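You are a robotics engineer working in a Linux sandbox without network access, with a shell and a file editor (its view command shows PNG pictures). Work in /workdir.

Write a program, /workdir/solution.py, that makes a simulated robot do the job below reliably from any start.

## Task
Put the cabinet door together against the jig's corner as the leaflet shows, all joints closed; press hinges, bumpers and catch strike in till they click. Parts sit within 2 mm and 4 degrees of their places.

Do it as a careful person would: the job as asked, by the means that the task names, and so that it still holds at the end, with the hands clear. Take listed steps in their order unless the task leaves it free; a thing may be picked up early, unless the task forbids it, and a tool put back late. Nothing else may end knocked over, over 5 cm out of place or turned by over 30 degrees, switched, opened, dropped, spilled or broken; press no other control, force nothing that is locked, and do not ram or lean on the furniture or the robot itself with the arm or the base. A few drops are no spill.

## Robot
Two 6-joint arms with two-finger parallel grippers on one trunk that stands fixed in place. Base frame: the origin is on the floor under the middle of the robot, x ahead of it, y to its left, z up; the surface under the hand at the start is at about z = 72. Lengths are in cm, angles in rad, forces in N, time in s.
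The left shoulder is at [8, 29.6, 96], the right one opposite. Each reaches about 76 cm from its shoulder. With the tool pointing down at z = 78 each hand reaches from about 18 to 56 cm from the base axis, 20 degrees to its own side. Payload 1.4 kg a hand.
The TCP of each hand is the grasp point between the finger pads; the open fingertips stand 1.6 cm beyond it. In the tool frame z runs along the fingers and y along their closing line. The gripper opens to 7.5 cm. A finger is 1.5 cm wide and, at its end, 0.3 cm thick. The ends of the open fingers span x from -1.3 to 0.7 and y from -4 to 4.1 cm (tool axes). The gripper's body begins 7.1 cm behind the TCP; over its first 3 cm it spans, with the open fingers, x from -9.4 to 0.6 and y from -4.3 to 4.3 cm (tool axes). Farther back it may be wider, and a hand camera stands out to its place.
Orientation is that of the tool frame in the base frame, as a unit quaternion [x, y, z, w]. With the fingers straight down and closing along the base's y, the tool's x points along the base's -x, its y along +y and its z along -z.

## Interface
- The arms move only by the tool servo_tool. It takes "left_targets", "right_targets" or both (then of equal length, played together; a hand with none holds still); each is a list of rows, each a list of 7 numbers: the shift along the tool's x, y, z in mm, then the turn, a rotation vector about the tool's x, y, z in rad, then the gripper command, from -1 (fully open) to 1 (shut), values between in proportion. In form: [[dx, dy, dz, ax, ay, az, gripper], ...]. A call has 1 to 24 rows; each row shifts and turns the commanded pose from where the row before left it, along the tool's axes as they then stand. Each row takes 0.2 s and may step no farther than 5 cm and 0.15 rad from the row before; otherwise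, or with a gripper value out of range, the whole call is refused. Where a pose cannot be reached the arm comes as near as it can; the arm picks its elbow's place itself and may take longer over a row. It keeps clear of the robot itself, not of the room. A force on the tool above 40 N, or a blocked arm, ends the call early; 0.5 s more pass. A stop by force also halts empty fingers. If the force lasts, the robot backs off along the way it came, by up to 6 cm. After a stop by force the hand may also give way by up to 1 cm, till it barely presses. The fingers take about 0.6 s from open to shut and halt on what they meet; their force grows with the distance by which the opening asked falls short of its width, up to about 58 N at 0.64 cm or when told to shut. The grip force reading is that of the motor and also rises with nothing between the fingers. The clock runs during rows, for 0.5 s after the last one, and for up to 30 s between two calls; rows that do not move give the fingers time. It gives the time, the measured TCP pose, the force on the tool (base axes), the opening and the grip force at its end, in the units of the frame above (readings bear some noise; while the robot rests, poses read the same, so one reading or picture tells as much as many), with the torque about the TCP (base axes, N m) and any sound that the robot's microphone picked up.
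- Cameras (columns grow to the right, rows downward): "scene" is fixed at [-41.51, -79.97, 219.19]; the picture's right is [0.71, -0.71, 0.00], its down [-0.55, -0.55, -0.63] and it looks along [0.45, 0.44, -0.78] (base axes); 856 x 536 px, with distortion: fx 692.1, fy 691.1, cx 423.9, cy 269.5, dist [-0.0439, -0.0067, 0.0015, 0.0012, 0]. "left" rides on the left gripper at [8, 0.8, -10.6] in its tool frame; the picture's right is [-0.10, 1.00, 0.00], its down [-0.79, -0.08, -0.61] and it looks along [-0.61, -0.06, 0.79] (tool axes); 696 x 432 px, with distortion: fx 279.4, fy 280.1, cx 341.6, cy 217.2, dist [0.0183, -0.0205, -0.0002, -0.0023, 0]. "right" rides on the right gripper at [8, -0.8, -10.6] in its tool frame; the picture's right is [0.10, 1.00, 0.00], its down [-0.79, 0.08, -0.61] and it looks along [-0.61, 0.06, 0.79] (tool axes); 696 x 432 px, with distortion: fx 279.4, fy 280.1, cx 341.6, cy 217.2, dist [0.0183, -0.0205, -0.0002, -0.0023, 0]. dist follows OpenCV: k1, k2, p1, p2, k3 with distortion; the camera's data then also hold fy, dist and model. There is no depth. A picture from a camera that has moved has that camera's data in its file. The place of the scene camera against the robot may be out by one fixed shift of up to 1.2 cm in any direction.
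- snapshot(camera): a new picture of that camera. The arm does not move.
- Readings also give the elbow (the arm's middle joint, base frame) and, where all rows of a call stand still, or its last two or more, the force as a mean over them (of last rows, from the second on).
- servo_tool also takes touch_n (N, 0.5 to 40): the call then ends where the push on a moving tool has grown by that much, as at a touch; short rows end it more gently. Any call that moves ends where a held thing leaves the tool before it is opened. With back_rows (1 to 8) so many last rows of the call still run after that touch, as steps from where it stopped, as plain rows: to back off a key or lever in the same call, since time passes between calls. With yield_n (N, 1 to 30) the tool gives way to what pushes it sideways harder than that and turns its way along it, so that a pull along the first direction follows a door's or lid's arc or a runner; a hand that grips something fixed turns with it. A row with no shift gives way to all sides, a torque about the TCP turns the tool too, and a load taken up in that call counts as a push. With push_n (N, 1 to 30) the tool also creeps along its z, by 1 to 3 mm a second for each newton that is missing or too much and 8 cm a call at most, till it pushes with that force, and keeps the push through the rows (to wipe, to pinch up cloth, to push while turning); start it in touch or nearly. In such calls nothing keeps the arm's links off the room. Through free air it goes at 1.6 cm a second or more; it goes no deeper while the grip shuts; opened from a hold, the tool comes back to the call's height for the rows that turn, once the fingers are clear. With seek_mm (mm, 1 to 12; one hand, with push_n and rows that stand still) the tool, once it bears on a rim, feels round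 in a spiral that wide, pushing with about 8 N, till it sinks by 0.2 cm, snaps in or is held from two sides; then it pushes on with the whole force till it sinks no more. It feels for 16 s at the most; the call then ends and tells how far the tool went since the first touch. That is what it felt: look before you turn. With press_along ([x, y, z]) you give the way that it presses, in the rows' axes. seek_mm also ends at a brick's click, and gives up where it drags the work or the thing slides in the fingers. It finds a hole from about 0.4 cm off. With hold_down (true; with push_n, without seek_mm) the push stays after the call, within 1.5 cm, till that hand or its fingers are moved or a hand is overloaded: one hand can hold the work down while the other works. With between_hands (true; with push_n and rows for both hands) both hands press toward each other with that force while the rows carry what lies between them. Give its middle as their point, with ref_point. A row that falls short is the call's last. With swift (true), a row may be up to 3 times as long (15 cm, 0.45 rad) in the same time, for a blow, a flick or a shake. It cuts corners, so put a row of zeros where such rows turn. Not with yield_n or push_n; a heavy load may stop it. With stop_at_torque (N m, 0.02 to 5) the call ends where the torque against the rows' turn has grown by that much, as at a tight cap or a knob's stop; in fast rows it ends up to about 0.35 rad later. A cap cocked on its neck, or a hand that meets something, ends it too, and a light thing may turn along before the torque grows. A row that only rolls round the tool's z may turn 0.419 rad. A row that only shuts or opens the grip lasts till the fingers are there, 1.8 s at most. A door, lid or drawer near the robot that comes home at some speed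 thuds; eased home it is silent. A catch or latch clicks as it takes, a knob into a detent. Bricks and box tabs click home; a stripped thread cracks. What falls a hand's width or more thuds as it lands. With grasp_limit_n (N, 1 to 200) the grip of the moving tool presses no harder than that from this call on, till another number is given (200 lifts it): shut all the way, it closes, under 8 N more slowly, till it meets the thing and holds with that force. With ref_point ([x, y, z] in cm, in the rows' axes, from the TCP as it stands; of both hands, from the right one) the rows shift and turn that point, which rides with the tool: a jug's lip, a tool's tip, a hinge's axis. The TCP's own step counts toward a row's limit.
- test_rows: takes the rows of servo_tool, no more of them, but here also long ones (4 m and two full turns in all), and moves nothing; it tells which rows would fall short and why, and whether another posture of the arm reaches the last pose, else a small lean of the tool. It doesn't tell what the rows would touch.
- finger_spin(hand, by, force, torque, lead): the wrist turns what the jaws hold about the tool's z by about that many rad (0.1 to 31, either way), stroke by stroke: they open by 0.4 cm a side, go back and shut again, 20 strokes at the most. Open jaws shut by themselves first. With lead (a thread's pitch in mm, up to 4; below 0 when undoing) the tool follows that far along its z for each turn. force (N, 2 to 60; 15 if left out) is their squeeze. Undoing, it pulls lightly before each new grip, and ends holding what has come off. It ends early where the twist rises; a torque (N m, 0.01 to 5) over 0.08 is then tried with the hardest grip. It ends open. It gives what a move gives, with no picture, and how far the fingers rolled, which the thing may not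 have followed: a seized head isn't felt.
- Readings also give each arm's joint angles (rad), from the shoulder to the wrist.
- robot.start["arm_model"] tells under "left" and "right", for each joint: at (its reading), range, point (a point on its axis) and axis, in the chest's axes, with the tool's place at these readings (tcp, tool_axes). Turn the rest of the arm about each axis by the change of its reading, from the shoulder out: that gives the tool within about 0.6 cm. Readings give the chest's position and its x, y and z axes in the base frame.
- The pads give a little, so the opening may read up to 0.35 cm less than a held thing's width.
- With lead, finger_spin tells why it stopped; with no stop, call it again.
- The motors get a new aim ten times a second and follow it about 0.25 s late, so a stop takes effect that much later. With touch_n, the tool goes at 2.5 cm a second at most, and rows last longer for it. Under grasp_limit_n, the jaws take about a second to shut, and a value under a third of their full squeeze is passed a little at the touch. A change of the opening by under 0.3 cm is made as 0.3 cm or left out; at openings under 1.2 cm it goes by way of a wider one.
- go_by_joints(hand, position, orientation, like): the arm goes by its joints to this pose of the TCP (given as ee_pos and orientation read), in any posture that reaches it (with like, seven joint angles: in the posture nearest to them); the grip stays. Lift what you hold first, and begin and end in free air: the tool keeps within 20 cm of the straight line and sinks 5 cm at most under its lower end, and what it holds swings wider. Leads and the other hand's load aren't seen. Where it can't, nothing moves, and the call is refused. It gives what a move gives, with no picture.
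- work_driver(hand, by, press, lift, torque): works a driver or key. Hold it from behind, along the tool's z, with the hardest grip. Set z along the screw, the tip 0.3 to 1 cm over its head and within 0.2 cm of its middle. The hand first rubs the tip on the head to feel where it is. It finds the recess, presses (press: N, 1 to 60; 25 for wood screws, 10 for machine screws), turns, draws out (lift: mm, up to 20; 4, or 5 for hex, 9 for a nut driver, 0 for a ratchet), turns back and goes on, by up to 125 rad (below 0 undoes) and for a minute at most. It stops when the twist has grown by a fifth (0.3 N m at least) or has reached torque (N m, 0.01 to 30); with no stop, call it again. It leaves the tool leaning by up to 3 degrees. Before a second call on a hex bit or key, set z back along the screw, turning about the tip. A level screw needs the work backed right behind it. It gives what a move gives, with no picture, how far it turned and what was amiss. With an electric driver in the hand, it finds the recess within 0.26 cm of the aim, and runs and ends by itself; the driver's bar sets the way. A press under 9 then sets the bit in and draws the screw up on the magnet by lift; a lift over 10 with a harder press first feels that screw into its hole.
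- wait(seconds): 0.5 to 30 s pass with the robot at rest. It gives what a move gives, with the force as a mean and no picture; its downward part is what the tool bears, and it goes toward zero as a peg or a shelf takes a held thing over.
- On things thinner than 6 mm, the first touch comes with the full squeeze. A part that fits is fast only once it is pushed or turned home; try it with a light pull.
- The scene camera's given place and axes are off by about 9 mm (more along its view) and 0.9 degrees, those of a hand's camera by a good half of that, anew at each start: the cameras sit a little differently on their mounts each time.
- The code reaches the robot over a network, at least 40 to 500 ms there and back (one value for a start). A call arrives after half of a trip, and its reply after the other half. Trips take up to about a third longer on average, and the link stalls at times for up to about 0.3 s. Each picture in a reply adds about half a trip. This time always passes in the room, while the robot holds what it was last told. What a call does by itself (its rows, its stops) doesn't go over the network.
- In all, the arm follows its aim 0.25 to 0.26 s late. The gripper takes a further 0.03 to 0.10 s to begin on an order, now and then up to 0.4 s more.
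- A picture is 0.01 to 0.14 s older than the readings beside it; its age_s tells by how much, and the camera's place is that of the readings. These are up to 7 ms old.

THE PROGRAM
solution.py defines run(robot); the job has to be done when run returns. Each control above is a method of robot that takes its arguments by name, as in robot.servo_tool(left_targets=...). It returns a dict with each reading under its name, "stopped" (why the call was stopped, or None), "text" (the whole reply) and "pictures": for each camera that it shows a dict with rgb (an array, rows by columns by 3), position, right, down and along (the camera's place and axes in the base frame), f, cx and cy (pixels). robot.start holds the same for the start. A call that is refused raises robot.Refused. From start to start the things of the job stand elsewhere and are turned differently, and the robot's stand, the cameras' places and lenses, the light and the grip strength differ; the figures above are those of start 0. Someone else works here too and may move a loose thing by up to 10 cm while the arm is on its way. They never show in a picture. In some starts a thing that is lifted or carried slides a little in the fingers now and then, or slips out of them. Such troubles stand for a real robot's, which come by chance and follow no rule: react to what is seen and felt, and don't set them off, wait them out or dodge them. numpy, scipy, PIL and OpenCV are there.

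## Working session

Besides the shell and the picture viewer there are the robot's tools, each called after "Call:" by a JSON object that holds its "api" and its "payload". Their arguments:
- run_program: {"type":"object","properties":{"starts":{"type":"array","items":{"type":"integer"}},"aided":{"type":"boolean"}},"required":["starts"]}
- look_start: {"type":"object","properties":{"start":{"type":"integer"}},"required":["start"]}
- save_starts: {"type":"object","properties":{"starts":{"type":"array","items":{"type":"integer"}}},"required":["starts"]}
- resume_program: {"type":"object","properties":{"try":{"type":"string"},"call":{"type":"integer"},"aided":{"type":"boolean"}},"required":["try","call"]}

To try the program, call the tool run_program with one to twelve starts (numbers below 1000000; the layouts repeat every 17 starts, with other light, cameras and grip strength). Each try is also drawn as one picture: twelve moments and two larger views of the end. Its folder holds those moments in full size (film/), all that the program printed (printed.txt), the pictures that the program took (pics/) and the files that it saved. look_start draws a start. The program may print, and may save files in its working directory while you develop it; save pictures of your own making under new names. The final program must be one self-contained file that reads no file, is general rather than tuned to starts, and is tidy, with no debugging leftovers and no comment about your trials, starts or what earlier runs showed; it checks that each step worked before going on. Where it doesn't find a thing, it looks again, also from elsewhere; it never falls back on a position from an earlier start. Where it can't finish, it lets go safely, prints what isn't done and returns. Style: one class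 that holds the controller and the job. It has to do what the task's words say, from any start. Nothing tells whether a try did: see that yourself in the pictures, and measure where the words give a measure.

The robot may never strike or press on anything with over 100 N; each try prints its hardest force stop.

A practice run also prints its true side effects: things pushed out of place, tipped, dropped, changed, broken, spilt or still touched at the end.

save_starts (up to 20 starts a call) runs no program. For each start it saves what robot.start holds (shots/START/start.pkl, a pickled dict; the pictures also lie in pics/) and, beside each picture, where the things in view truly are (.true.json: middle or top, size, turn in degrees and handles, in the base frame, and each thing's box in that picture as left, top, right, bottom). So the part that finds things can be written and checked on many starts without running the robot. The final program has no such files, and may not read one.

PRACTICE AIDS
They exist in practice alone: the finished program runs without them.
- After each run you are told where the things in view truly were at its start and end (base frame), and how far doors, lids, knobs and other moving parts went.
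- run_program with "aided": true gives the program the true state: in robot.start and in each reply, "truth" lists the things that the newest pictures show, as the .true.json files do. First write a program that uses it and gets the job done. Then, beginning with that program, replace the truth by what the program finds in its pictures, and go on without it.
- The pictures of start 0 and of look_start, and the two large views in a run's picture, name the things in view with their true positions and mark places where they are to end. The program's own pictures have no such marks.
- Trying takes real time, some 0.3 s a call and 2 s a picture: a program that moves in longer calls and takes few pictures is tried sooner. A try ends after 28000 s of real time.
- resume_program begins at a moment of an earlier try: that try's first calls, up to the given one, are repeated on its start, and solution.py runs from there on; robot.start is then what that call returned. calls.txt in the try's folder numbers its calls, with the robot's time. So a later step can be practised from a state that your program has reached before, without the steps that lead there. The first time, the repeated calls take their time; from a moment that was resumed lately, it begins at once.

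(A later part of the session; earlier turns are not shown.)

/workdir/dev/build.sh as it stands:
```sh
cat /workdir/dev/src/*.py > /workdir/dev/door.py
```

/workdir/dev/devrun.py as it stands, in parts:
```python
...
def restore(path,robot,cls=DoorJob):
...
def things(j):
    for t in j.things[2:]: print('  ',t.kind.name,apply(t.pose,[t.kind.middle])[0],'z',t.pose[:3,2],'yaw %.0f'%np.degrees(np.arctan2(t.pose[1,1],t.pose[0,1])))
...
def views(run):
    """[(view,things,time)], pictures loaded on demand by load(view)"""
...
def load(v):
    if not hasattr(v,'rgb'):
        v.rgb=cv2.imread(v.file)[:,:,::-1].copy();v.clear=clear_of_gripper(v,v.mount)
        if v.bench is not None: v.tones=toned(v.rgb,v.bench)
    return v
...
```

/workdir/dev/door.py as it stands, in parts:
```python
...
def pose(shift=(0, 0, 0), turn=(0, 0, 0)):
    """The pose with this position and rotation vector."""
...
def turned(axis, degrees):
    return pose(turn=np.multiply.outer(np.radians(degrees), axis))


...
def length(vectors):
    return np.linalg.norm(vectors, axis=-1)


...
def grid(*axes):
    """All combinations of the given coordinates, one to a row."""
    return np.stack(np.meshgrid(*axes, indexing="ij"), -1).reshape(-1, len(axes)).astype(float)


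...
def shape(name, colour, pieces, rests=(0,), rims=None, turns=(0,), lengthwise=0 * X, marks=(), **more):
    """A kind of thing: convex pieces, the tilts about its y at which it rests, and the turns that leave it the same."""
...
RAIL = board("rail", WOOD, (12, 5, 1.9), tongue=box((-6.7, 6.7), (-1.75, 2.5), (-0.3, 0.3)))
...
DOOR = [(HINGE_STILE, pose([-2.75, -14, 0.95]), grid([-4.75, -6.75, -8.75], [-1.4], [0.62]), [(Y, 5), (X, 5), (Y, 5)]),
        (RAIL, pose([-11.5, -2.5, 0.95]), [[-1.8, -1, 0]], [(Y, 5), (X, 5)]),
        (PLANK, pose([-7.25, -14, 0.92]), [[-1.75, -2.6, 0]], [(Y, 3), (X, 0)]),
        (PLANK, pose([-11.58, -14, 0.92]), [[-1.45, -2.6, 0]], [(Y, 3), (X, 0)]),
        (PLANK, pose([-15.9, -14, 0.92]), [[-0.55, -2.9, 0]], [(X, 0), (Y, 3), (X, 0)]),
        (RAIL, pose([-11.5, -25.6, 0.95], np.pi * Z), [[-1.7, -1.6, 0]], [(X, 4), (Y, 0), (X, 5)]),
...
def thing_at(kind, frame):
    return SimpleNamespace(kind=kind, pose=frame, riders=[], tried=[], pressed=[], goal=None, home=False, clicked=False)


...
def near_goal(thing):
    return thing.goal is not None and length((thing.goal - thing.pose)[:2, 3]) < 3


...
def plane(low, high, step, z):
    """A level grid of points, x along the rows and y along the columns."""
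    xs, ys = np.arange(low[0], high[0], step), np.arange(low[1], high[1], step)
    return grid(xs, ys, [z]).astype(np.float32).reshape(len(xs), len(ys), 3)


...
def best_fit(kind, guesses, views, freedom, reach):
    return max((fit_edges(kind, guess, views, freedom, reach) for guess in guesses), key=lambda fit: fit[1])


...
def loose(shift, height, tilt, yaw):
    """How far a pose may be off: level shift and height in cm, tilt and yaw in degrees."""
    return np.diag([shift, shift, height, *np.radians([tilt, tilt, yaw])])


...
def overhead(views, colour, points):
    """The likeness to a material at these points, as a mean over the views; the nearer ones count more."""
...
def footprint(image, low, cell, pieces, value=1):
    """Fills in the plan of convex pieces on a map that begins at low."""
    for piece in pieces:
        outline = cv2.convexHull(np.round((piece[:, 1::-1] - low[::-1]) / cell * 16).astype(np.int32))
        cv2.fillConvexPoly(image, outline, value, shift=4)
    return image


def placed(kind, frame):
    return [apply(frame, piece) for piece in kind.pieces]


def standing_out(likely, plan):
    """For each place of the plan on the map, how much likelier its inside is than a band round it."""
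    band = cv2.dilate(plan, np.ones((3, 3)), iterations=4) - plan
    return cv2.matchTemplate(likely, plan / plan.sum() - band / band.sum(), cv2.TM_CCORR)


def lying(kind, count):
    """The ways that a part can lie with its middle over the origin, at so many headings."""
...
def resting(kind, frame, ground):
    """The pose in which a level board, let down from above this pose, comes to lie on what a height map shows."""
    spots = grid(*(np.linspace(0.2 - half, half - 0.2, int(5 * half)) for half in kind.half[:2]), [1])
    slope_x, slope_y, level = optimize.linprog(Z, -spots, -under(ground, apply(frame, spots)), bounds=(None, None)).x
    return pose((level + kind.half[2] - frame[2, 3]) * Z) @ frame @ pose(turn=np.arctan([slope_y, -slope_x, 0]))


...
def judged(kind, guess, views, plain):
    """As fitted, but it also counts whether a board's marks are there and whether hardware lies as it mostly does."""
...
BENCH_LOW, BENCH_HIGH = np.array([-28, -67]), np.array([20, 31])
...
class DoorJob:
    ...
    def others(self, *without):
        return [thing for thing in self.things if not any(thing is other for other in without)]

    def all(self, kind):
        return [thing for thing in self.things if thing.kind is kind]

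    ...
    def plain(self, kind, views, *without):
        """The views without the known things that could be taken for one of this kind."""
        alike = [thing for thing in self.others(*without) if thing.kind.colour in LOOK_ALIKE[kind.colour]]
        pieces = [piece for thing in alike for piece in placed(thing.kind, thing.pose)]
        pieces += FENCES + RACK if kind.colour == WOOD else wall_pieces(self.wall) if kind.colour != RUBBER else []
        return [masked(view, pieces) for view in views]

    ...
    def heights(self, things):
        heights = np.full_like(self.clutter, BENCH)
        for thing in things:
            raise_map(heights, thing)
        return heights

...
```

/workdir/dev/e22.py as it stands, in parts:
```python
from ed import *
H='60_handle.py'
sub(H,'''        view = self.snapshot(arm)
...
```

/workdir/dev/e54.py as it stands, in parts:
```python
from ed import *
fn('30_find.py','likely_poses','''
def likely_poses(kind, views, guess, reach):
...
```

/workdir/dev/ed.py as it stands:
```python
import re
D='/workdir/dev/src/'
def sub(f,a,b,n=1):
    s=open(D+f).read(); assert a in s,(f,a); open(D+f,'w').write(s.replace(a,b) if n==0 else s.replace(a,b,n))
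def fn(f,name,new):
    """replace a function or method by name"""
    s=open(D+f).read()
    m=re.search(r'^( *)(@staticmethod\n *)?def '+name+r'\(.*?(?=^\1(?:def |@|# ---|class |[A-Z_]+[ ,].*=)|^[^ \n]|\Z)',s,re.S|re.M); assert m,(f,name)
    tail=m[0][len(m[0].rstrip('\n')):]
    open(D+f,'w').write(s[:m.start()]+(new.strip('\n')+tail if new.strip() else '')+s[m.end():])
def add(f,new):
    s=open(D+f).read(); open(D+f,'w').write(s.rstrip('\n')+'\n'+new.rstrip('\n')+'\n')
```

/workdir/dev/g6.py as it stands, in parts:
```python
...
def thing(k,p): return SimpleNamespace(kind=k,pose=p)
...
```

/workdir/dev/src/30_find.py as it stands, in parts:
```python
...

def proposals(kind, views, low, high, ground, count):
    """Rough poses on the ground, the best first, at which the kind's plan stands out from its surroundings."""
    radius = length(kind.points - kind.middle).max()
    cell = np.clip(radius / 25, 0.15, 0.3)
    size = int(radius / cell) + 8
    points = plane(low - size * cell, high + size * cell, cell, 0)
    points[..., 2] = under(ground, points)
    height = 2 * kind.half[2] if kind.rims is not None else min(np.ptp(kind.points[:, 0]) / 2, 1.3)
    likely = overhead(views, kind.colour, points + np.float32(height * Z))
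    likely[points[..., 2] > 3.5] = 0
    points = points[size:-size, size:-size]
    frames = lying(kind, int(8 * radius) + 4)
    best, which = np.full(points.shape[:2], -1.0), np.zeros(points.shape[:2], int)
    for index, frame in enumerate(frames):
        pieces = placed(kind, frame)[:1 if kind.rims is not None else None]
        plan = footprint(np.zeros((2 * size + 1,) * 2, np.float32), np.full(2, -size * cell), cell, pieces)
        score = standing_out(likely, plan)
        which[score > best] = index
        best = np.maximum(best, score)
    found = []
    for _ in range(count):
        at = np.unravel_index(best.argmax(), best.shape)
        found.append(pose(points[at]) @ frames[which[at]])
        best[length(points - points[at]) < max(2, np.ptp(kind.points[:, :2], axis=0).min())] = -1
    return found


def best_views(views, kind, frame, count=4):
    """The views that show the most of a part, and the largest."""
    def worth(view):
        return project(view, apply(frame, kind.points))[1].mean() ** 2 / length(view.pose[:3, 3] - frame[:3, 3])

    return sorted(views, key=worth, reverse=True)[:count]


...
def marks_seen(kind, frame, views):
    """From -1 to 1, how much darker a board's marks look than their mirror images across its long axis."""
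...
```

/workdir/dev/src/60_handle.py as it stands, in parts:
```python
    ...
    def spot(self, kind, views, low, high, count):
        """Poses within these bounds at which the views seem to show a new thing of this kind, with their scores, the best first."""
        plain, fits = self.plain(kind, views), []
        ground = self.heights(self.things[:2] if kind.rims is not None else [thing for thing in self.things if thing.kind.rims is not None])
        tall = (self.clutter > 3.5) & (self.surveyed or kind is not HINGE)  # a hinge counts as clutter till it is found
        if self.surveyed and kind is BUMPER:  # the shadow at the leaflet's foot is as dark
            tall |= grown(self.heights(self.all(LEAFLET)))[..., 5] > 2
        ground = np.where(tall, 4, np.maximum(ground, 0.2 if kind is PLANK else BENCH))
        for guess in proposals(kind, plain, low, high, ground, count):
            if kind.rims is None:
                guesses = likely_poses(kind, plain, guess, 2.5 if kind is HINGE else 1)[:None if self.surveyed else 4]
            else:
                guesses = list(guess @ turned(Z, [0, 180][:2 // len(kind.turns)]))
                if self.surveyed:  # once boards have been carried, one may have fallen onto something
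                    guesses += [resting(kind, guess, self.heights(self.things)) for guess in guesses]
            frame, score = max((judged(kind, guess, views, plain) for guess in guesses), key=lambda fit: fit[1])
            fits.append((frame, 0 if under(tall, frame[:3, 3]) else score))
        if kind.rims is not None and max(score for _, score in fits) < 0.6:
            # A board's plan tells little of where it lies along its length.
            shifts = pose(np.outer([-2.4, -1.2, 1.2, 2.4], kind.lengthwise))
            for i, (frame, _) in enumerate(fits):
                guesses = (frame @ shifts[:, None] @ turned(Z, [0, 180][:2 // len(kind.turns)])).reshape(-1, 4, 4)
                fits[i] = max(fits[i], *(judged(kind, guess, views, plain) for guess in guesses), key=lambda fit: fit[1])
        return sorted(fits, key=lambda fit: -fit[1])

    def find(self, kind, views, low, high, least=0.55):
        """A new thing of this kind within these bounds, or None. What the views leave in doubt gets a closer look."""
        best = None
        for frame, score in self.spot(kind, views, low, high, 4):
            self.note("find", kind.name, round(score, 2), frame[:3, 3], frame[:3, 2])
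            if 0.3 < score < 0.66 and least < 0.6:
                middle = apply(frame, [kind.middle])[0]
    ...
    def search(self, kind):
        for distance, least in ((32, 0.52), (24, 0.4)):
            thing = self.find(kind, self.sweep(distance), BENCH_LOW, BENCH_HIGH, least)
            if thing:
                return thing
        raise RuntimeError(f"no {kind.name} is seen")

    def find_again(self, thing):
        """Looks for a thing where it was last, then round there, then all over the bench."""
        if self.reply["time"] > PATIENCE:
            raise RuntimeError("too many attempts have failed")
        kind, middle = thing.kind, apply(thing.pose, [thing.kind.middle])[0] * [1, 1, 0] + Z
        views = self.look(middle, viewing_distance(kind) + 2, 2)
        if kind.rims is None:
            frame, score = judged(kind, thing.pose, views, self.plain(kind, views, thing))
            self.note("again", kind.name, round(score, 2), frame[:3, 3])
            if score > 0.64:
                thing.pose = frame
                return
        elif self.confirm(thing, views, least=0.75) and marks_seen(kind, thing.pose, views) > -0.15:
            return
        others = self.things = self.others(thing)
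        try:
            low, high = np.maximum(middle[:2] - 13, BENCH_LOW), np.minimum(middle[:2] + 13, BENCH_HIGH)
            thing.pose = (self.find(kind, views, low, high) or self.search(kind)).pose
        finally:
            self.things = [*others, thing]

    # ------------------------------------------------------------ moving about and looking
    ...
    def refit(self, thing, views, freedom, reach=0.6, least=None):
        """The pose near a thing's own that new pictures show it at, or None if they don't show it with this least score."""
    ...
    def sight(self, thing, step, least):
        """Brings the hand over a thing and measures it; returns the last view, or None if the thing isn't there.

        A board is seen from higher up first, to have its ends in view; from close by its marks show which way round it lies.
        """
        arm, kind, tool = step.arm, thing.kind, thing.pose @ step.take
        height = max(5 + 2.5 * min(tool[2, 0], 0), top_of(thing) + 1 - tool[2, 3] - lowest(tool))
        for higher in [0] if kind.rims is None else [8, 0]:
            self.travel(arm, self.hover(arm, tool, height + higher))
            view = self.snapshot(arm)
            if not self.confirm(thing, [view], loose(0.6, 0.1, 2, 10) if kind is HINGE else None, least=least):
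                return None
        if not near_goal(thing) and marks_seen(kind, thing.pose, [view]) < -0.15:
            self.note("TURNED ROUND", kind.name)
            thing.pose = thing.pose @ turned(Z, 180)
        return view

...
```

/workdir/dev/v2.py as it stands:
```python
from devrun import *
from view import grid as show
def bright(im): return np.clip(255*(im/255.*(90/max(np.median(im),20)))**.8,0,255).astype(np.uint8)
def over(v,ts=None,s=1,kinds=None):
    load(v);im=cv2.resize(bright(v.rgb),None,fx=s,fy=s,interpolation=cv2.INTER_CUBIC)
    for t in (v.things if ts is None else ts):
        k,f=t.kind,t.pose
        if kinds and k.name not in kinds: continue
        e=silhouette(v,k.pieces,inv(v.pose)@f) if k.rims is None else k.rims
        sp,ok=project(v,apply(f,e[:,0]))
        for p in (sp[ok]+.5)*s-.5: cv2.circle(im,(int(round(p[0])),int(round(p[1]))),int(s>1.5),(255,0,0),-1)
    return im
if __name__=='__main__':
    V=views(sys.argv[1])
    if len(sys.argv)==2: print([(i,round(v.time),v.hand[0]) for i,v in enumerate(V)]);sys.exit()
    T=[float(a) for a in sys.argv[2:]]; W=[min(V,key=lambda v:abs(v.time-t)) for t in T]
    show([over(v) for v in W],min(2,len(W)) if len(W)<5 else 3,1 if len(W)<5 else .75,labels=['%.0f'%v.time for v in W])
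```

View /workdir/v/a.png

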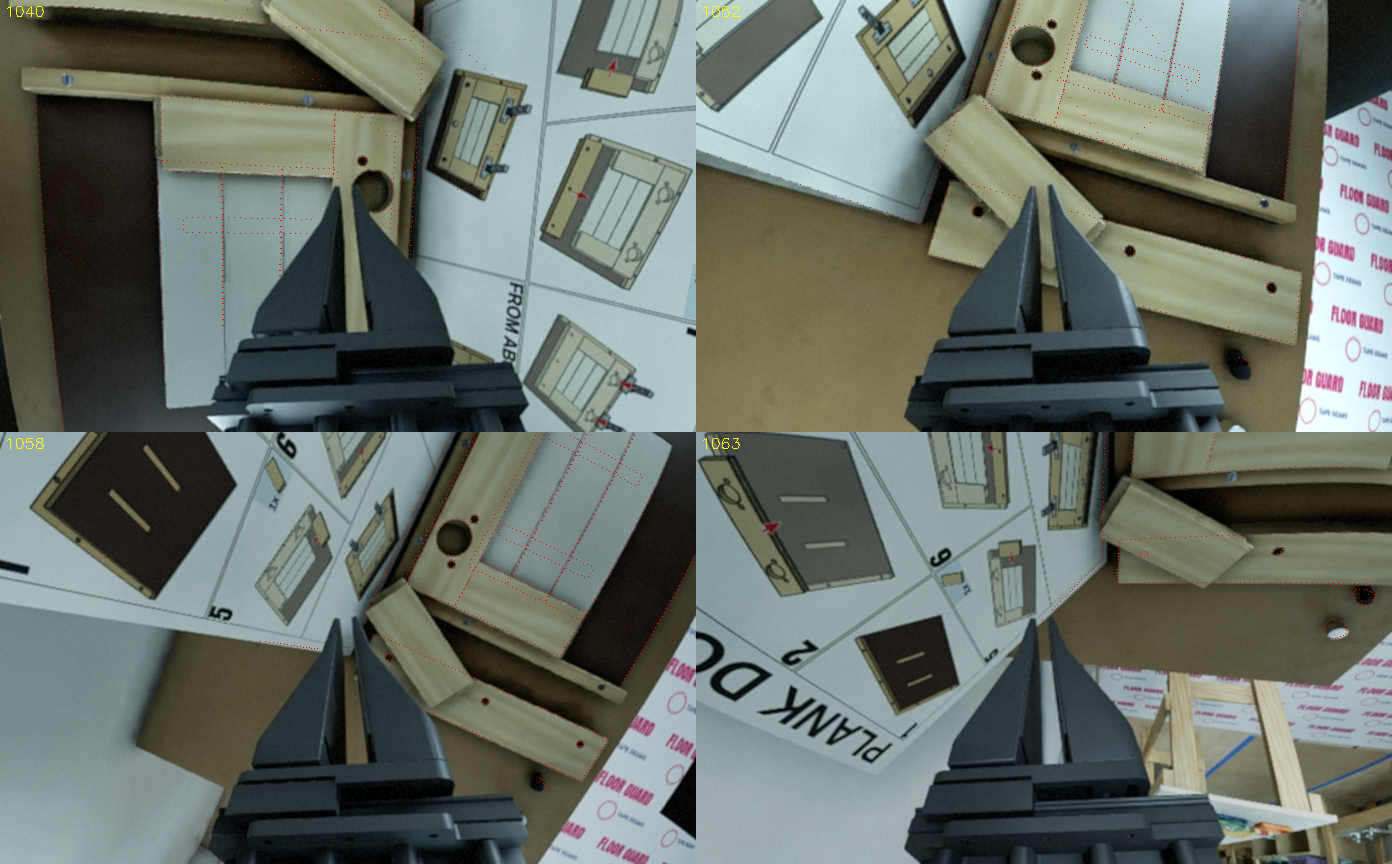

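```bash
cd /workdir/dev; ls ../runs/047_start147/*.pkl; python3 v2.py 047_start147 | tr ')' '\n' | awk -F, '$(NF-1)>1025' | tr -d '\n'; echo; sed -n '/^def project/,/^def masked/p' src/20_pictures.py | head -80; grep -l "slipped out" ../runs/04[567]*/printed.txt | while read f; do echo $f; grep "slipped out" $f | cut -c1-100; done
```

```text
../runs/047_start147/ck_b1.pkl
../runs/047_start147/ck_b2.pkl
../runs/047_start147/ck_b3.pkl
../runs/047_start147/ck_b4.pkl
../runs/047_start147/ck_b5.pkl
../runs/047_start147/ck_cal.pkl
../runs/047_start147/ck_clear.pkl
../runs/047_start147/ck_end.pkl
../runs/047_start147/ck_x.pkl
../runs/047_start147/views.pkl
, (95, 1040, 'l', (96, 1052, 'l', (97, 1058, 'l', (98, 1063, 'l', (99, 1068, 'l', (100, 1073, 'l', (101, 1078, 'l', (102, 1083, 'l', (103, 1087, 'l', (104, 1091, 'l', (105, 1094, 'l', (106, 1105, 'l', (107, 1109, 'l', (108, 1115, 'l', (109, 1120, 'l', (110, 1138, 'r', (111, 1141, 'r', (112, 1145, 'r', (113, 1162, 'l', (114, 1166, 'l', (115, 1172, 'l', (116, 1176, 'l', (117, 1181, 'l', (118, 1186, 'l', (119, 1191, 'l', (120, 1197, 'l', (121, 1201, 'l', (122, 1218, 'r', (123, 1222, 'r', (124, 1233, 'l', (125, 1239, 'l', (126, 1245, 'l', (127, 1249, 'l', (128, 1255, 'l', (129, 1261, 'l', (130, 1281, 'r', (131, 1286, 'r', (132, 1290, 'r', (133, 1301, 'l', (134, 1307, 'l', (135, 1317, 'l', (136, 1331, 'l', (137, 1337, 'l', (138, 1341, 'l', (139, 1347, 'l', (140, 1352, 'l', (141, 1355, 'l', (142, 1359, 'l', (143, 1363, 'l', (144, 1371, 'l', (145, 1376, 'l', (146, 1381, 'l', (147, 1385, 'l', (148, 1390, 'l', (149, 1395, 'l', (150, 1413, 'r', (151, 1417, 'r', (152, 1420, 'r', (153, 1438, 'l', (154, 1442, 'l', (155, 1448, 'l', (156, 1452, 'l', (157, 1458, 'l', (158, 1464, 'l', (159, 1468, 'l', (160, 1485, 'r', (161, 1489, 'r', (162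, 1500, 'l', (163, 1506, 'l', (164, 1512, 'l', (165, 1516, 'l', (166, 1522, 'l', (167, 1527, 'l', (168, 1548, 'r', (169, 1552, 'r', (170, 1556, 'r', (171, 1573, 'l', (172, 1577, 'l', (173, 1583, 'l', (174, 1587, 'l', (175, 1593, 'l', (176, 1598, 'l', (177, 1602, 'l', (178, 1620, 'r', (179, 1624, 'r', (180, 1635, 'l', (181, 1641, 'l', (182, 1646, 'l', (183, 1651, 'l', (184, 1657, 'l', (185, 1662, 'l', (186, 1683, 'r', (187, 1686, 'r', (188, 1690, 'r', (189, 1701, 'l', (190, 1707, 'l']
def project(view, points):
    """Pixels of base-frame points, and which of them the picture shows clear of the gripper."""
    back = inv(view.pose).astype(points.dtype)
    local = points @ back[:3, :3].T + back[:3, 3]
    spots = pixels(view, local)
    return spots, (local[..., 2] > 1) & (sample(view.clear, spots, cv2.INTER_NEAREST) > 0)


def rays(view, spots):
    """Directions of these pixels in the camera's frame, at unit depth."""
    flat = cv2.undistortPointsIter(np.asarray(spots, float).reshape(-1, 1, 2), view.lens, view.distortion, None, None,
                                   (cv2.TERM_CRITERIA_COUNT, 20, 0)).reshape(-1, 2)
    return np.column_stack([flat, np.ones(len(flat))])


def paint(image, view, pieces, value, margin=0):
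    """Fills in the outlines of convex pieces given in the camera's frame."""
    for piece in pieces:
        outline = cv2.convexHull(np.round(pixels(view, piece) * 8).astype(np.int32))
        cv2.fillConvexPoly(image, outline, value, shift=3)
        if margin:
            cv2.polylines(image, [outline], True, value, 2 * margin, shift=3)
    return image


def clear_of_gripper(view, mount):
    """The mask of pixels that show neither the camera's own gripper nor the lens's rim."""
    rows, columns = view.rgb.shape[:2]
    mask = np.zeros((rows, columns), np.uint8)
    cv2.circle(mask, (columns // 2, rows // 2), int(1.3 * view.lens[0, 0]), 1, -1)
    mask[:2], mask[-2:], mask[:, :2], mask[:, -2:] = 0, 0, 0, 0
    pieces = [side for i in range(len(FINGER) - 1) for side in finger_points(view.opening, FINGER[i:i + 2])]
    pieces.append(grid([-9.4, 0.8], [-4.6, 4.6], [-9, -6.3]))
    return paint(mask, view, [apply(inv(mount), piece) for piece in pieces], 0, margin=3)


def log_tones(rgb):
    """Brightness, blueness and greenness, as logarithms: a shadow changes the first one alone."""
    logs = np.log(rgb.astype(np.float32) + 6)
    return logs @ np.array([[1 / 3, -1, -0.5], [1 / 3, 0, 1], [1 / 3, 1, -0.5]], np.float32)


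def bench_tone(views, points):
    """The log_tones of the bench top, the brownest thing among these points, as one camera sees it."""
    sights = [(view, *project(view, points)) for view in views]
    tones = log_tones(np.concatenate([sample(cv2.blur(view.rgb, (3, 3)), spots[seen]) for view, spots, seen in sights]))
    brown = np.abs(tones[:, 1] - np.percentile(tones[:, 1], 12)) < 0.06
    return np.median(tones[brown], 0)


def toned(rgb, bench):
    """The picture in brightness, blueness and greenness, scaled so that the bench top reads BENCH_TONE."""
    tones = log_tones(cv2.GaussianBlur(rgb.astype(np.float32), (0, 0), 0.6)) - bench
    tones[..., 0] = np.exp(tones[..., 0]) - 1
    return np.clip(BENCH_TONE + 0.5 + tones * np.float32([BENCH_TONE[0], 100, 100]), 0, 255).astype(np.uint8)


def likeness(tones, colour):
    """From 0 to 1, how much these tones look like that material."""
    light, blue, green = np.moveaxis(tones.astype(np.float32) - BENCH_TONE, -1, 0)

    def above(values, low, high):
        return np.clip((values - low) / (high - low), 0, 1)

    if colour == TABLE:
        return above(blue, 30, 15) * above(green, -11, -6)
    if colour == WOOD:
        return above(light + blue, -10, 90) * above(blue, 48, 36)
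    if colour == WHITE:
        return above(light, 5, 50) * above(blue, 30, 45)
    if colour == PLATE:
        return above(green, -4, -10) * above(light, 10, -15)
    if colour == METAL:
        return above(blue - 22 * above(light, 5, -25), 25, 45)
    return above(blue + 25 * above(light, -39, -48), 45, 70) * above(light, 10, -10)


def plane(low, high, step, z):
    """A level grid of points, x along the rows and y along the columns."""
    xs, ys = np.arange(low[0], high[0], step), np.arange(low[1], high[1], step)
../runs/045_start125/printed.txt
[1146] FAILED RuntimeError('the catch stile has slipped out')
../runs/045_start129/printed.txt
[495] FAILED RuntimeError('the plank has slipped out')
../runs/045_start134/printed.txt
[697] FAILED RuntimeError('the plank has slipped out')
../runs/045_start139/printed.txt
[2195] FAILED RuntimeError('the catch strike has slipped out')
../runs/047_start141/printed.txt
[1653] FAILED RuntimeError('the bumper has slipped out')
../runs/047_start143/printed.txt
[1751] FAILED RuntimeError('the bumper has slipped out')
../runs/047_start147/printed.txt
[1028] FAILED RuntimeError('the rail has slipped out')
../runs/047_start149/printed.txt
[202] FAILED RuntimeError('the hinge stile has slipped out')
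```

```bash
cd /workdir/dev; cat > sl1.py <<'EOF'
from devrun import *
run='047_start147';V=views(run)
j=restore(f'/workdir/runs/{run}/ck_b5.pkl',None); j.note=lambda*a:0
rail=[t for t in j.all(RAIL) if not t.home][0]; j.things=j.others(rail)
kind=RAIL
def proposals2(kind,views,plain,low,high,level,count):
    radius = length(kind.points - kind.middle).max()
    cell = 0.25
    size = int(radius / cell) + 8
    points = plane(low - size * cell, high + size * cell, cell, level+2*kind.half[2])
    new=overhead(plain,kind.colour,points); anyw=overhead(views,kind.colour,points)
    points = points[size:-size, size:-size]*[1,1,0]+level*Z
    frames = lying(kind, int(8 * radius) + 4)
    frames=frames[:len(frames)//2]
    best, which = np.full(points.shape[:2], -9.0), np.zeros(points.shape[:2], int)
    for index, frame in enumerate(frames):
        plan = footprint(np.zeros((2 * size + 1,) * 2, np.float32), np.full(2, -size * cell), cell, placed(kind, frame)[:1])
        score = standing_out(new, plan)+W*cv2.matchTemplate(anyw, plan / plan.sum(), cv2.TM_CCORR)
        which[score > best] = index
        best = np.maximum(best, score)
    found = []
    for _ in range(count):
        at = np.unravel_index(best.argmax(), best.shape)
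        found.append((pose(points[at]) @ frames[which[at]],best[at]))
        best[length(points - points[at]) < 2] = -1
    return found
def yaw(f): return round(np.degrees(np.arctan2(f[1,0],f[0,0])))
sets=[(95,96),(97,98),(113,114),(115,116),(124,125),(135,136),(144,145),(153,154),(162,163),(171,172),range(99,106),range(106,113),range(137,144)]
for S in sets:
    vs=[load(V[i]) for i in S]; plain=j.plain(kind,vs)
    print(list(S))
    for W in (1,2):
      for level in (1.25,):
        t0=time.time()
        for g,s in proposals2(kind,vs,plain,np.array([-17,-13]),np.array([9,13]),level,2):
            gs=[g,g@turned(Z,180)]; gs+=[resting(kind,x,j.heights(j.things)) for x in gs]
            f,sc=max((judged(kind,x,vs,plain) for x in gs),key=lambda a:a[1])
            print('  ',W,level,g[:3,3],yaw(g),'%.2f'%s,'->',f[:3,3],yaw(f),'%.2f'%sc)
EOF
python3 sl1.py
```

```text
[95, 96]
   1 1.25 [-4.   4.5  2.2] 159 1.35 -> [-4.21  4.66  2.2 ] -23 0.30
   1 1.25 [-0.5  3.   2.2] 153 1.24 -> [-0.56  3.21  2.2 ] -29 0.26
   2 1.25 [-4.    4.75  2.2 ] 153 2.13 -> [-3.89  5.17  2.2 ] 150 0.46
   2 1.25 [-3.    0.75  2.2 ] 53 2.06 -> [-3.02  0.53  2.56] 54 0.16
[97, 98]
   1 1.25 [-4.    4.75  2.2 ] 153 1.42 -> [-4.1   4.92  2.2 ] 154 0.30
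   1 1.25 [-2.25  3.75  2.2 ] 153 1.25 -> [-2.18  3.9   2.2 ] -25 0.29
   2 1.25 [-4.    4.75  2.2 ] 153 2.36 -> [-4.1   4.92  2.2 ] 154 0.30
   2 1.25 [-5.75  5.75  2.2 ] 148 2.10 -> [-5.74  6.01  2.25] 145 0.17
[113, 114]
   1 1.25 [-4.   4.5  2.2] 153 1.33 -> [-4.07  4.56  2.08] 150 0.51
   1 1.25 [-0.75  2.75  2.2 ] 153 1.18 -> [-0.78  2.77  2.2 ] -26 0.23
   2 1.25 [-4.   4.5  2.2] 153 2.30 -> [-4.07  4.56  2.08] 150 0.51
   2 1.25 [-2.75  0.25  2.2 ] 59 2.02 -> [-2.66  0.25  2.2 ] 58 0.21
[115, 116]
   1 1.25 [-3.75  4.75  2.2 ] 153 1.44 -> [-3.76  5.04  2.23] 150 0.51
   1 1.25 [-5.5   5.75  2.2 ] 153 1.23 -> [-5.5   6.03  2.25] 150 0.24
   2 1.25 [-3.75  5.    2.2 ] 153 2.38 -> [-3.76  5.05  2.23] 150 0.51
   2 1.25 [-5.5  6.   2.2] 148 2.18 -> [-5.47  6.03  2.2 ] 150 0.26
[124, 125]
   1 1.25 [-4.    4.25  2.2 ] 159 1.41 -> [-4.05  4.48  2.2 ] -25 0.30
   1 1.25 [-1.   3.   2.2] 159 1.27 -> [-0.97  3.07  2.2 ] -23 0.24
   2 1.25 [-4.   5.   2.2] 148 2.37 -> [-3.83  5.06  2.17] -30 0.51
   2 1.25 [-2.25  4.    2.2 ] 148 2.09 -> [-2.15  4.21  2.28] -30 0.21
[135, 136]
   1 1.25 [-4.    4.75  2.2 ] 153 1.46 -> [-4.04  4.74  2.2 ] -26 0.29
   1 1.25 [-2.25  3.75  2.2 ] 153 1.21 -> [-2.23  3.83  2.2 ] -26 0.25
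   2 1.25 [-4.    4.75  2.2 ] 153 2.39 -> [-4.04  4.74  2.2 ] -26 0.29
   2 1.25 [-5.75  6.    2.2 ] 148 2.08 -> [-5.62  6.08  2.25] 149 0.19
[144, 145]
   1 1.25 [-4.    5.25  2.2 ] 153 1.51 -> [-3.9   5.21  2.24] 150 0.75
   1 1.25 [-2.25  4.25  2.2 ] 153 1.29 -> [-2.25  4.28  2.85] -29 0.25
   2 1.25 [-4.    5.25  2.2 ] 153 2.44 -> [-3.9   5.21  2.24] 150 0.75
   2 1.25 [-5.75  6.25  2.2 ] 153 2.12 -> [-5.56  6.17  2.25] 150 0.18
[153, 154]
   1 1.25 [-4.    4.25  2.2 ] 159 1.32 -> [-4.11  4.51  2.2 ] -25 0.35
   1 1.25 [-0.75  2.75  2.2 ] 153 1.20 -> [-0.8   2.82  2.2 ] -26 0.24
   2 1.25 [-4.   4.5  2.2] 153 2.30 -> [-4.09  4.5   2.15] 151 0.46
   2 1.25 [-2.75  0.25  2.2 ] 59 2.03 -> [-2.67  0.23  2.2 ] 58 0.23
[162, 163]
   1 1.25 [-3.75  4.    2.2 ] 159 1.42 -> [-3.99  4.32  2.2 ] -23 0.27
   1 1.25 [-1.   3.   2.2] 159 1.28 -> [-1.    3.06  2.2 ] -23 0.23
   2 1.25 [-4.   5.   2.2] 148 2.35 -> [-3.81  5.05  2.25] -30 0.54
   2 1.25 [-2.25  4.    2.2 ] 148 2.08 -> [-2.23  4.1   2.2 ] 149 0.21
[171, 172]
   1 1.25 [-4.   4.5  2.2] 153 1.32 -> [-4.06  4.64  2.02] 151 0.38
   1 1.25 [-0.75  2.75  2.2 ] 153 1.19 -> [-0.8   2.84  2.2 ] -26 0.26
   2 1.25 [-4.   4.5  2.2] 153 2.30 -> [-4.06  4.64  2.02] 151 0.38
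   2 1.25 [-3.   0.5  2.2] 53 2.03 -> [-2.81  0.57  2.41] 53 0.18
[99, 100, 101, 102, 103, 104, 105]
   1 1.25 [-7.75  7.    2.2 ] 159 1.16 -> [-7.64  7.03  2.2 ] 159 0.13
   1 1.25 [-9.75  7.5   2.2 ] 165 1.10 -> [-9.78  7.5   2.25] 165 0.09
   2 1.25 [-8.25  7.25  2.2 ] 159 2.04 -> [-8.32  7.35  2.2 ] 160 0.19
   2 1.25 [-10.25   7.75   2.2 ] 165 1.97 -> [-10.34   7.81   2.2 ] 165 0.19
[106, 107, 108, 109, 110, 111, 112]
   1 1.25 [ -3.25 -13.     2.2 ] 89 0.89 -> [ -3.27 -12.91   2.85] -90 0.21
   1 1.25 [ -3.25 -11.     2.2 ] 89 0.82 -> [ -3.28 -11.05   2.85] -90 0.17
   2 1.25 [ -3.25 -13.     2.2 ] 89 1.78 -> [ -3.27 -12.91   2.85] -90 0.21
   2 1.25 [ -3.25 -11.     2.2 ] 89 1.64 -> [ -3.28 -11.05   2.85] -90 0.17
[137, 138, 139, 140, 141, 142, 143]
   1 1.25 [-7.25  6.75  2.2 ] 159 1.18 -> [-6.98  6.66  2.25] -21 0.11
   1 1.25 [-9.25  7.25  2.2 ] 165 1.12 -> [-9.34  7.33  2.2 ] -14 0.10
   2 1.25 [-7.75  7.    2.2 ] 159 2.05 -> [-7.82  7.09  2.25] 159 0.18
   2 1.25 [-9.75  7.5   2.2 ] 165 1.99 -> [-9.64  7.5   2.2 ] 165 0.16
```

```bash
cd /workdir/dev; cat > e23.py <<'EOF'
from ed import *
H='60_handle.py'
F='30_find.py'
sub(F,'''def proposals(kind, views, low, high, ground, count):
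    """Rough poses on the ground, the best first, at which the kind's plan stands out from its surroundings."""
''','''def proposals(kind, views, low, high, ground, count, unmasked=()):
    """Rough poses on the ground, the best first, at which the kind's plan stands out from its surroundings.

    Given the views unmasked too, the plan may lie partly over known things of its own material.
    """
''')
sub(F,'''    likely = overhead(views, kind.colour, points + np.float32(height * Z))
    likely[points[..., 2] > 3.5] = 0
''','''    likely, alike = (overhead(some, kind.colour, points + np.float32(height * Z)) for some in (views, unmasked))
    likely[points[..., 2] > 3.5] = 0
''')
sub(F,'''        score = standing_out(likely, plan)
        which[score > best] = index
''','''        score = standing_out(likely, plan)
        if unmasked:
            score += 2 * (score > 0.12) * cv2.matchTemplate(alike, plan / plan.sum(), cv2.TM_CCORR)
        which[score > best] = index
''')
sub(H,'''                fits[i] = max(fits[i], *(judged(kind, guess, views, plain) for guess in guesses), key=lambda fit: fit[1])
''','''                fits[i] = max(fits[i], *(judged(kind, guess, views, plain) for guess in guesses), key=lambda fit: fit[1])
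        if kind.rims is not None and max(score for _, score in fits) < 0.6 and self.surveyed:
            # It may have fallen across other boards, against which neither it nor its marks stand out.
            shifts = pose(grid([-0.3, 0.3], [-0.3, 0.3], [0]))[:, None] @ turned(Z, [-2.5, 2.5, 177.5, 182.5])
            for guess in proposals(kind, plain, low, high, np.where(ground > 2, ground, 1.5), 2, views):
                guesses = resting(kind, guess, self.heights(self.things)) @ shifts.reshape(-1, 4, 4)
                frame, share = best_fit(kind, guesses, best_views(views, kind, guess), loose(0.4, 0.1, 2, 3), 0.6)
                fits.append((frame, share - 0.17))
''')
sub(H,'''            thing.pose = (self.find(kind, views, low, high) or self.search(kind)).pose
        finally:
            self.things = [*others, thing]
''','''            frame = (self.find(kind, views, low, high) or self.search(kind)).pose
        finally:
            self.things = [*others, thing]
        if kind is RAIL and frame[:3, 0] @ thing.pose[:3, 0] < 0 and marks_seen(kind, frame, views) < 0.25:
            frame = frame @ turned(Z, 180)  # unless its marks say otherwise, it has hardly spun round
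        thing.pose = frame
''')
EOF
python3 e23.py; sh build.sh
cat > sl2.py <<'EOF'
from devrun import *
run='047_start147';V=views(run)
j=restore(f'/workdir/runs/{run}/ck_b5.pkl',None); j.note=lambda*a:0
rail=[t for t in j.all(RAIL) if not t.home][0]; j.things=j.others(rail)
kind=RAIL
def yaw(f): return round(np.degrees(np.arctan2(f[1,0],f[0,0])))
print([ (f[:3,3],yaw(f)) for f in [t.pose for t in V[95].things if t.kind is RAIL]])
sets=[(95,96),(97,98),(113,114),(115,116),(124,125),(135,136),(144,145),(153,154),(162,163),(171,172),range(99,106),range(106,113),range(137,144)]
for S in sets:
    vs=[load(V[i]) for i in S]; t0=time.time()
    r=j.spot(kind,vs,*((np.array([-17,-13]),np.array([9,13])) if len(S)==2 else (BENCH_LOW,BENCH_HIGH)),4)
    print(list(S)[:2],'%.1fs'%(time.time()-t0),' | '.join('%s %d %.2f m%.2f'%(f[:3,3],yaw(f),s,marks_seen(kind,f,vs)) for f,s in r[:3]))
    if len(S)==2:
        th=thing_at(RAIL,pose([-3.83,5.06,2.2])@turned(Z,150)); j.things.append(th); N=[]; j.note=lambda*a:N.append(a)
        for v in vs: j.refit(th,[v],loose(.6,0,0,4)); print('      single',N[-1][2:5],'marks %.2f'%marks_seen(RAIL,th.pose,[v]))
        j.things.pop()
EOF
python3 sl2.py
```

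```text
[(array([-11.5 ,  -2.5 ,   0.95]), 0), (array([-4.4 , -0.42, 10.34]), 146)]
[95, 96] 1.2s [-4.28  4.47  2.28] -28 0.44 m0.25 | [-6.1   3.45  0.7 ] -179 0.25 m0.58 | [ 9.9  12.57  0.35] 0 0.23 m0.34
      single (np.float64(0.71), np.float64(0.71), array([-0.07,  0.08,  0.  ,  0.  ,  0.  , -0.01])) marks -0.09
      single (np.float64(0.92), np.float64(0.92), array([-0.06,  0.12,  0.  ,  0.  ,  0.  ,  0.  ])) marks 0.16
[97, 98] 1.1s [-3.91  5.13  2.49] 150 0.63 m-0.03 | [-1.6   3.2   1.64] 3 0.25 m0.77 | [1.72 3.37 5.55] 9 0.25 m0.80
      single (np.float64(0.94), np.float64(0.94), array([-0.08,  0.16,  0.  ,  0.  ,  0.  , -0.  ])) marks 0.27
      single (np.float64(0.83), np.float64(0.83), array([-0.15,  0.1 ,  0.  ,  0.  ,  0.  , -0.01])) marks 0.11
[113, 114] 1.0s [-3.83  4.97  2.25] 149 0.54 m-0.02 | [1.99 3.38 2.21] 2 0.21 m0.75 | [0.92 3.59 2.78] 7 0.19 m0.67
      single (np.float64(0.8), np.float64(0.8), array([ 0.03, -0.06,  0.  ,  0.  ,  0.  , -0.01])) marks -0.10
      single (np.float64(0.67), np.float64(0.67), array([-0.02, -0.08,  0.  ,  0.  ,  0.  , -0.02])) marks 0.06
[115, 116] 1.2s [-3.78  5.04  2.21] 150 0.70 m-0.00 | [-2.44  0.16  2.66] 61 0.30 m0.37 | [-3.92  3.77  2.21] -3 0.21 m0.80
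      single (np.float64(0.94), np.float64(0.94), array([ 0.06, -0.01,  0.  ,  0.  ,  0.  , -0.  ])) marks 0.15
      single (np.float64(0.75), np.float64(0.75), array([ 0.03, -0.03,  0.  ,  0.  ,  0.  , -0.01])) marks -0.07
[124, 125] 1.1s [-3.84  5.01  2.34] 150 0.62 m-0.31 | [ 5.83 12.61  1.33] 13 0.25 m0.13 | [-3.41  3.53  0.35] -3 0.24 m0.77
      single (np.float64(0.94), np.float64(0.94), array([-0.01,  0.04,  0.  ,  0.  ,  0.  , -0.  ])) marks -0.08
      single (np.float64(0.81), np.float64(0.81), array([-0.01, -0.13,  0.  ,  0.  ,  0.  , -0.01])) marks -0.15
[135, 136] 1.1s [-3.96  5.03  2.58] 150 0.51 m0.12 | [-3.85  4.31  2.7 ] -19 0.27 m0.75 | [ 3.28 -0.81  7.7 ] -51 0.25 m0.29
      single (np.float64(0.8), np.float64(0.8), array([-0.06, -0.05,  0.  ,  0.  ,  0.  , -0.01])) marks 0.08
      single (np.float64(0.87), np.float64(0.87), array([ 0.04, -0.03,  0.  ,  0.  ,  0.  , -0.01])) marks 0.41
[144, 145] 1.2s [-3.88  5.21  2.17] 150 0.78 m0.46 | [-2.78  0.36  2.95] -121 0.29 m0.45 | [-5.94  3.37  0.35] -179 0.26 m0.50
      single (np.float64(0.92), np.float64(0.92), array([-0.06,  0.13,  0.  ,  0.  ,  0.  , -0.  ])) marks 0.49
      single (np.float64(0.77), np.float64(0.77), array([-0.07,  0.15,  0.  ,  0.  ,  0.  , -0.  ])) marks 0.10
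[153, 154] 1.3s [-3.85  4.94  2.27] 149 0.57 m0.11 | [0.88 3.28 0.35] 2 0.22 m0.75 | [-12.79  12.91   0.35] -169 0.19 m0.50
      single (np.float64(0.8), np.float64(0.8), array([ 0.02, -0.09,  0.  ,  0.  ,  0.  , -0.01])) marks -0.14
      single (np.float64(0.67), np.float64(0.67), array([-0.03, -0.08,  0.  ,  0.  ,  0.  , -0.02])) marks 0.12
[162, 163] 1.3s [-3.81  5.01  2.36] 150 0.62 m-0.30 | [ 6.21 12.7   0.35] -169 0.27 m0.30 | [-4.44  3.32  0.35] -179 0.25 m0.40
      single (np.float64(0.94), np.float64(0.94), array([ 0.02,  0.04,  0.  ,  0.  ,  0.  , -0.  ])) marks -0.08
      single (np.float64(0.81), np.float64(0.81), array([-0.  , -0.1 ,  0.  ,  0.  ,  0.  , -0.01])) marks -0.13
[171, 172] 1.1s [-3.86  4.98  2.23] 150 0.63 m0.03 | [-4.    3.22  1.69] -173 0.22 m0.47 | [-9.46  3.19  0.35] -180 0.21 m0.00
      single (np.float64(0.91), np.float64(0.91), array([-0.03, -0.08,  0.  ,  0.  ,  0.  , -0.  ])) marks -0.09
      single (np.float64(0.69), np.float64(0.69), array([-0.02, -0.07,  0.  ,  0.  ,  0.  , -0.02])) marks 0.06
[99, 100] 2.2s [-27.4   24.77   0.18] 82 0.24 m0.06 | [-22.93  28.61   0.35] 2 0.22 m0.15 | [-4.73  4.89  0.35] -24 0.18 m0.31
[106, 107] 2.6s [-21.95   9.24   2.35] 180 0.38 m0.06 | [-26.98  23.27   0.35] 90 0.29 m0.33 | [-23.86  28.16   0.35] 10 0.17 m0.63
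[137, 138] 2.5s [-4.31  4.48  2.23] -30 0.53 m0.50 | [-27.77  15.26  -0.04] -90 0.23 m0.42 | [-26.78  28.49   0.35] 178 0.20 m0.30
```

```bash
cd /workdir/dev; cat > e24.py <<'EOF'
from ed import *
H='60_handle.py'
sub(H,"share - 0.17))\n        return sorted","share - 0.1))\n        return sorted")
sub(H,"marks_seen(kind, frame, views) < 0.25:","marks_seen(kind, frame, views) < 0.45:")
sub(H,"        if not near_goal(thing) and marks_seen(kind, thing.pose, [view]) < -0.15:","        if not near_goal(thing) and marks_seen(kind, thing.pose, [view]) < (-0.15 if thing.pose[2, 3] < 1.5 else -0.45):")
EOF
python3 e24.py; sh build.sh
cat > sl3.py <<'EOF'
from devrun import *
run='047_start147'
j=restore(f'/workdir/runs/{run}/ck_b5.pkl',None)
rail=[t for t in j.all(RAIL) if not t.home][0]
rail.pose=pose([-3.83,5.06,2.2])@turned(Z,150); k,goal,offs,_=DOOR[5]; rail.goal=goal
print(j.plan(rail,pose(offs)@goal,np.zeros(1)) is not None)
EOF
python3 sl3.py; (for l in 5 6 11 3; do timeout 560 python3 p6.py $l > /tmp/p6_$l.txt 2>&1 & done; wait); for l in 5 6 11 3; do echo "== $l"; tail -n 12 /tmp/p6_$l.txt | cut -c1-200; done; nproc
```

```text
[943] plan rail l 3.9 = 1.1+1.7+1.1+0.0 GOAL [-13.2 -27.2   1. ] 1.0 z [ 0.11 -0.07 -0.99] [ 0.13 -0.   -0.99] cam -0.1 -0.1 w 5.0 1.9 
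True
== 5
     static 26 N q3 1.22
  [1163] plan bumper l inf = inf+2.7+inf+0.0 GOAL [-21.2  -2.5   1.9] 1.0 z [0.93 0.37 0.  ] [-0.  0.  1.] cam 0.0 0.0 w 1.4 0.6 
  [1163] plan bumper l inf = inf+2.7+inf+0.0 GOAL [-21.2  -2.5   1.9] 1.0 z [-0.5   0.87  0.  ] [-0.  0.  1.] cam 0.0 0.0 w 1.4 0.6 
  [1163] plan bumper r 38.2 = 3.2+0.2+1.9+32.9 stage [-11.5 -20.9   1.9] 0.0 z [ 0.24  0.09 -0.97] [ 0.    0.26 -0.97] cam -0.3 -0.3 w 1.4 1.9 
  [1209] plan bumper l 24.2 = 13.5+2.3+8.4+0.0 GOAL [-21.2  -2.5   2.3] 1.0 z [ 0.   -0.71 -0.71] [-0.18 -0.68 -0.71] cam -0.7 0.7 w 1.4 0.6 
  [1262]  fingertips 0 [ 0.07  0.25 -0.97] 4.0
     static 70 N q3 2.58
  [1279] plan bumper l 31.0 = 1.6+0.0+2.1+27.3 stage [-16.5 -37.    0.1] 0.0 z [ 0.  0. -1.] [ 0. -0. -1.] cam -0.0 -0.0 w 1.4 1.9 
  [1327] plan bumper r 19.3 = 2.1+2.1+15.1+0.0 GOAL [-21.2 -25.5   2.3] 1.0 z [-0.53  0.3  -0.79] [-0.21  0.77 -0.61] cam 0.6 -0.8 w 1.4 1.9 
  [1377]  fingertips 1 [ 0.    0.26 -0.97] 4.9
     static 33 N q3 1.85
cpu 195 calls 673 t 1518
== 6
  [1328]  fingertips 1 [ 0.    0.26 -0.97] 6.1
     static 35 N q3 2.07
  [1348] plan bumper l inf = inf+2.7+inf+0.0 GOAL [-21.2  -2.5   1.9] 1.0 z [0.32 0.95 0.  ] [-0.  0.  1.] cam 0.0 0.0 w 1.4 0.6 
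  [1348] plan bumper r 39.8 = 7.9+1.6+1.2+29.1 stage [ -9.  -14.    1.9] 0.0 z [ 0.14  0.25 -0.96] [ 0.11  0.07 -0.99] cam -0.1 -0.1 w 1.4 0.6 
  [1395] plan bumper l 21.1 = 4.2+2.1+14.8+0.0 GOAL [-21.2  -2.5   2.3] 1.0 z [ 0.53  0.3  -0.79] [-0.21 -0.77 -0.61] cam 0.6 -0.8 w 1.4 1.1 
  [1448]  fingertips 0 [-0.07 -0.25 -0.97] 3.8
     static 49 N q3 2.37
  [1464] plan bumper r 29.8 = 1.3+0.0+1.1+27.4 stage [-16.5 -37.    0.1] 0.0 z [-0.04 -0.12 -0.99] [-0.11  0.07 -0.99] cam 0.1 0.1 w 1.4 1.9 
  [1514] plan bumper r 19.4 = 2.1+2.1+15.2+0.0 GOAL [-21.2 -25.5   2.3] 1.0 z [-0.53  0.3  -0.79] [-0.21  0.77 -0.61] cam 0.6 -0.8 w 1.4 1.9 
  [1555]  fingertips 1 [-0.07  0.25 -0.97] 3.9
     static 49 N q3 2.44
cpu 202 calls 733 t 1690
== 11
  [1148]  fingertips 0 [ 0.07 -0.25 -0.97] 4.0
     static 60 N q3 2.57
  [1164] plan bumper l inf = inf+2.7+inf+0.0 GOAL [-21.2  -2.5   1.9] 1.0 z [-0.86  0.5   0.  ] [-0.  0.  1.] cam 0.0 0.0 w 1.4 0.6 
  [1164] plan bumper l inf = inf+2.7+inf+0.0 GOAL [-21.2  -2.5   1.9] 1.0 z [-0.62  0.78  0.  ] [-0.  0.  1.] cam 0.0 0.0 w 1.4 0.6 
  [1164] plan bumper l 23.7 = 13.0+2.3+8.5+0.0 GOAL [-21.2  -2.5   2.3] 1.0 z [ 0.61 -0.36 -0.71] [-0.18 -0.68 -0.71] cam -0.7 0.7 w 1.4 1.1 
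  [1208]  fingertips 0 [ 0.    0.26 -0.97] 4.4
     static 69 N q3 2.62
  [1225] plan bumper r 31.9 = 2.6+0.6+1.4+27.4 stage [-16.5 -46.2   0.1] 0.0 z [ 0.31 -0.39 -0.87] [-0.25  0.43 -0.87] cam 0.5 0.5 w 1.4 1.1 
  [1284] plan bumper r 19.4 = 2.0+2.1+15.2+0.0 GOAL [-21.2 -25.5   2.3] 1.0 z [-0.3   0.53 -0.79] [-0.56  0.56 -0.61] cam 0.6 -0.8 w 1.4 1.9 
  [1326]  fingertips 1 [-0.07  0.25 -0.97] 5.3
     static 29 N q3 1.61
cpu 188 calls 658 t 1465
== 3
     static 25 N q3 1.36
  [1257] plan bumper l inf = inf+2.7+inf+0.0 GOAL [-21.2  -2.5   1.9] 1.0 z [-0.5  -0.87  0.  ] [-0.  0.  1.] cam 0.0 0.0 w 1.4 0.6 
  [1257] plan bumper l inf = inf+2.7+inf+0.0 GOAL [-21.2  -2.5   1.9] 1.0 z [ 0.95 -0.3   0.  ] [-0.  0.  1.] cam 0.0 0.0 w 1.4 0.6 
  [1257] plan bumper r 31.5 = 2.0+0.0+1.4+28.0 stage [-14.  -18.6   1.9] 0.0 z [ 0.07  0.11 -0.99] [ 0.11  0.07 -0.99] cam -0.1 -0.1 w 1.4 1.9 
  [1298] plan bumper l 20.0 = 2.8+2.1+15.1+0.0 GOAL [-21.2  -2.5   2.3] 1.0 z [ 0.53  0.3  -0.79] [-0.21 -0.77 -0.61] cam 0.6 -0.8 w 1.4 1.1 
  [1351]  fingertips 0 [-0.07 -0.25 -0.97] 3.8
     static 35 N q3 1.90
  [1367] plan bumper r 33.3 = 3.1+0.2+1.6+28.4 stage [-14.  -18.6   1.9] 0.0 z [ 0.25 -0.08 -0.97] [ 0.13 -0.22 -0.97] cam -0.3 -0.3 w 1.4 1.9 
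  [1416] plan bumper r 20.4 = 3.2+2.1+15.1+0.0 GOAL [-21.2 -25.5   2.3] 1.0 z [-0.3   0.53 -0.79] [-0.    0.79 -0.61] cam 0.6 -0.8 w 1.4 1.1 
  [1458]  fingertips 1 [-0.07  0.25 -0.97] 3.7
     static 30 N q3 1.76
cpu 195 calls 696 t 1623
2
```

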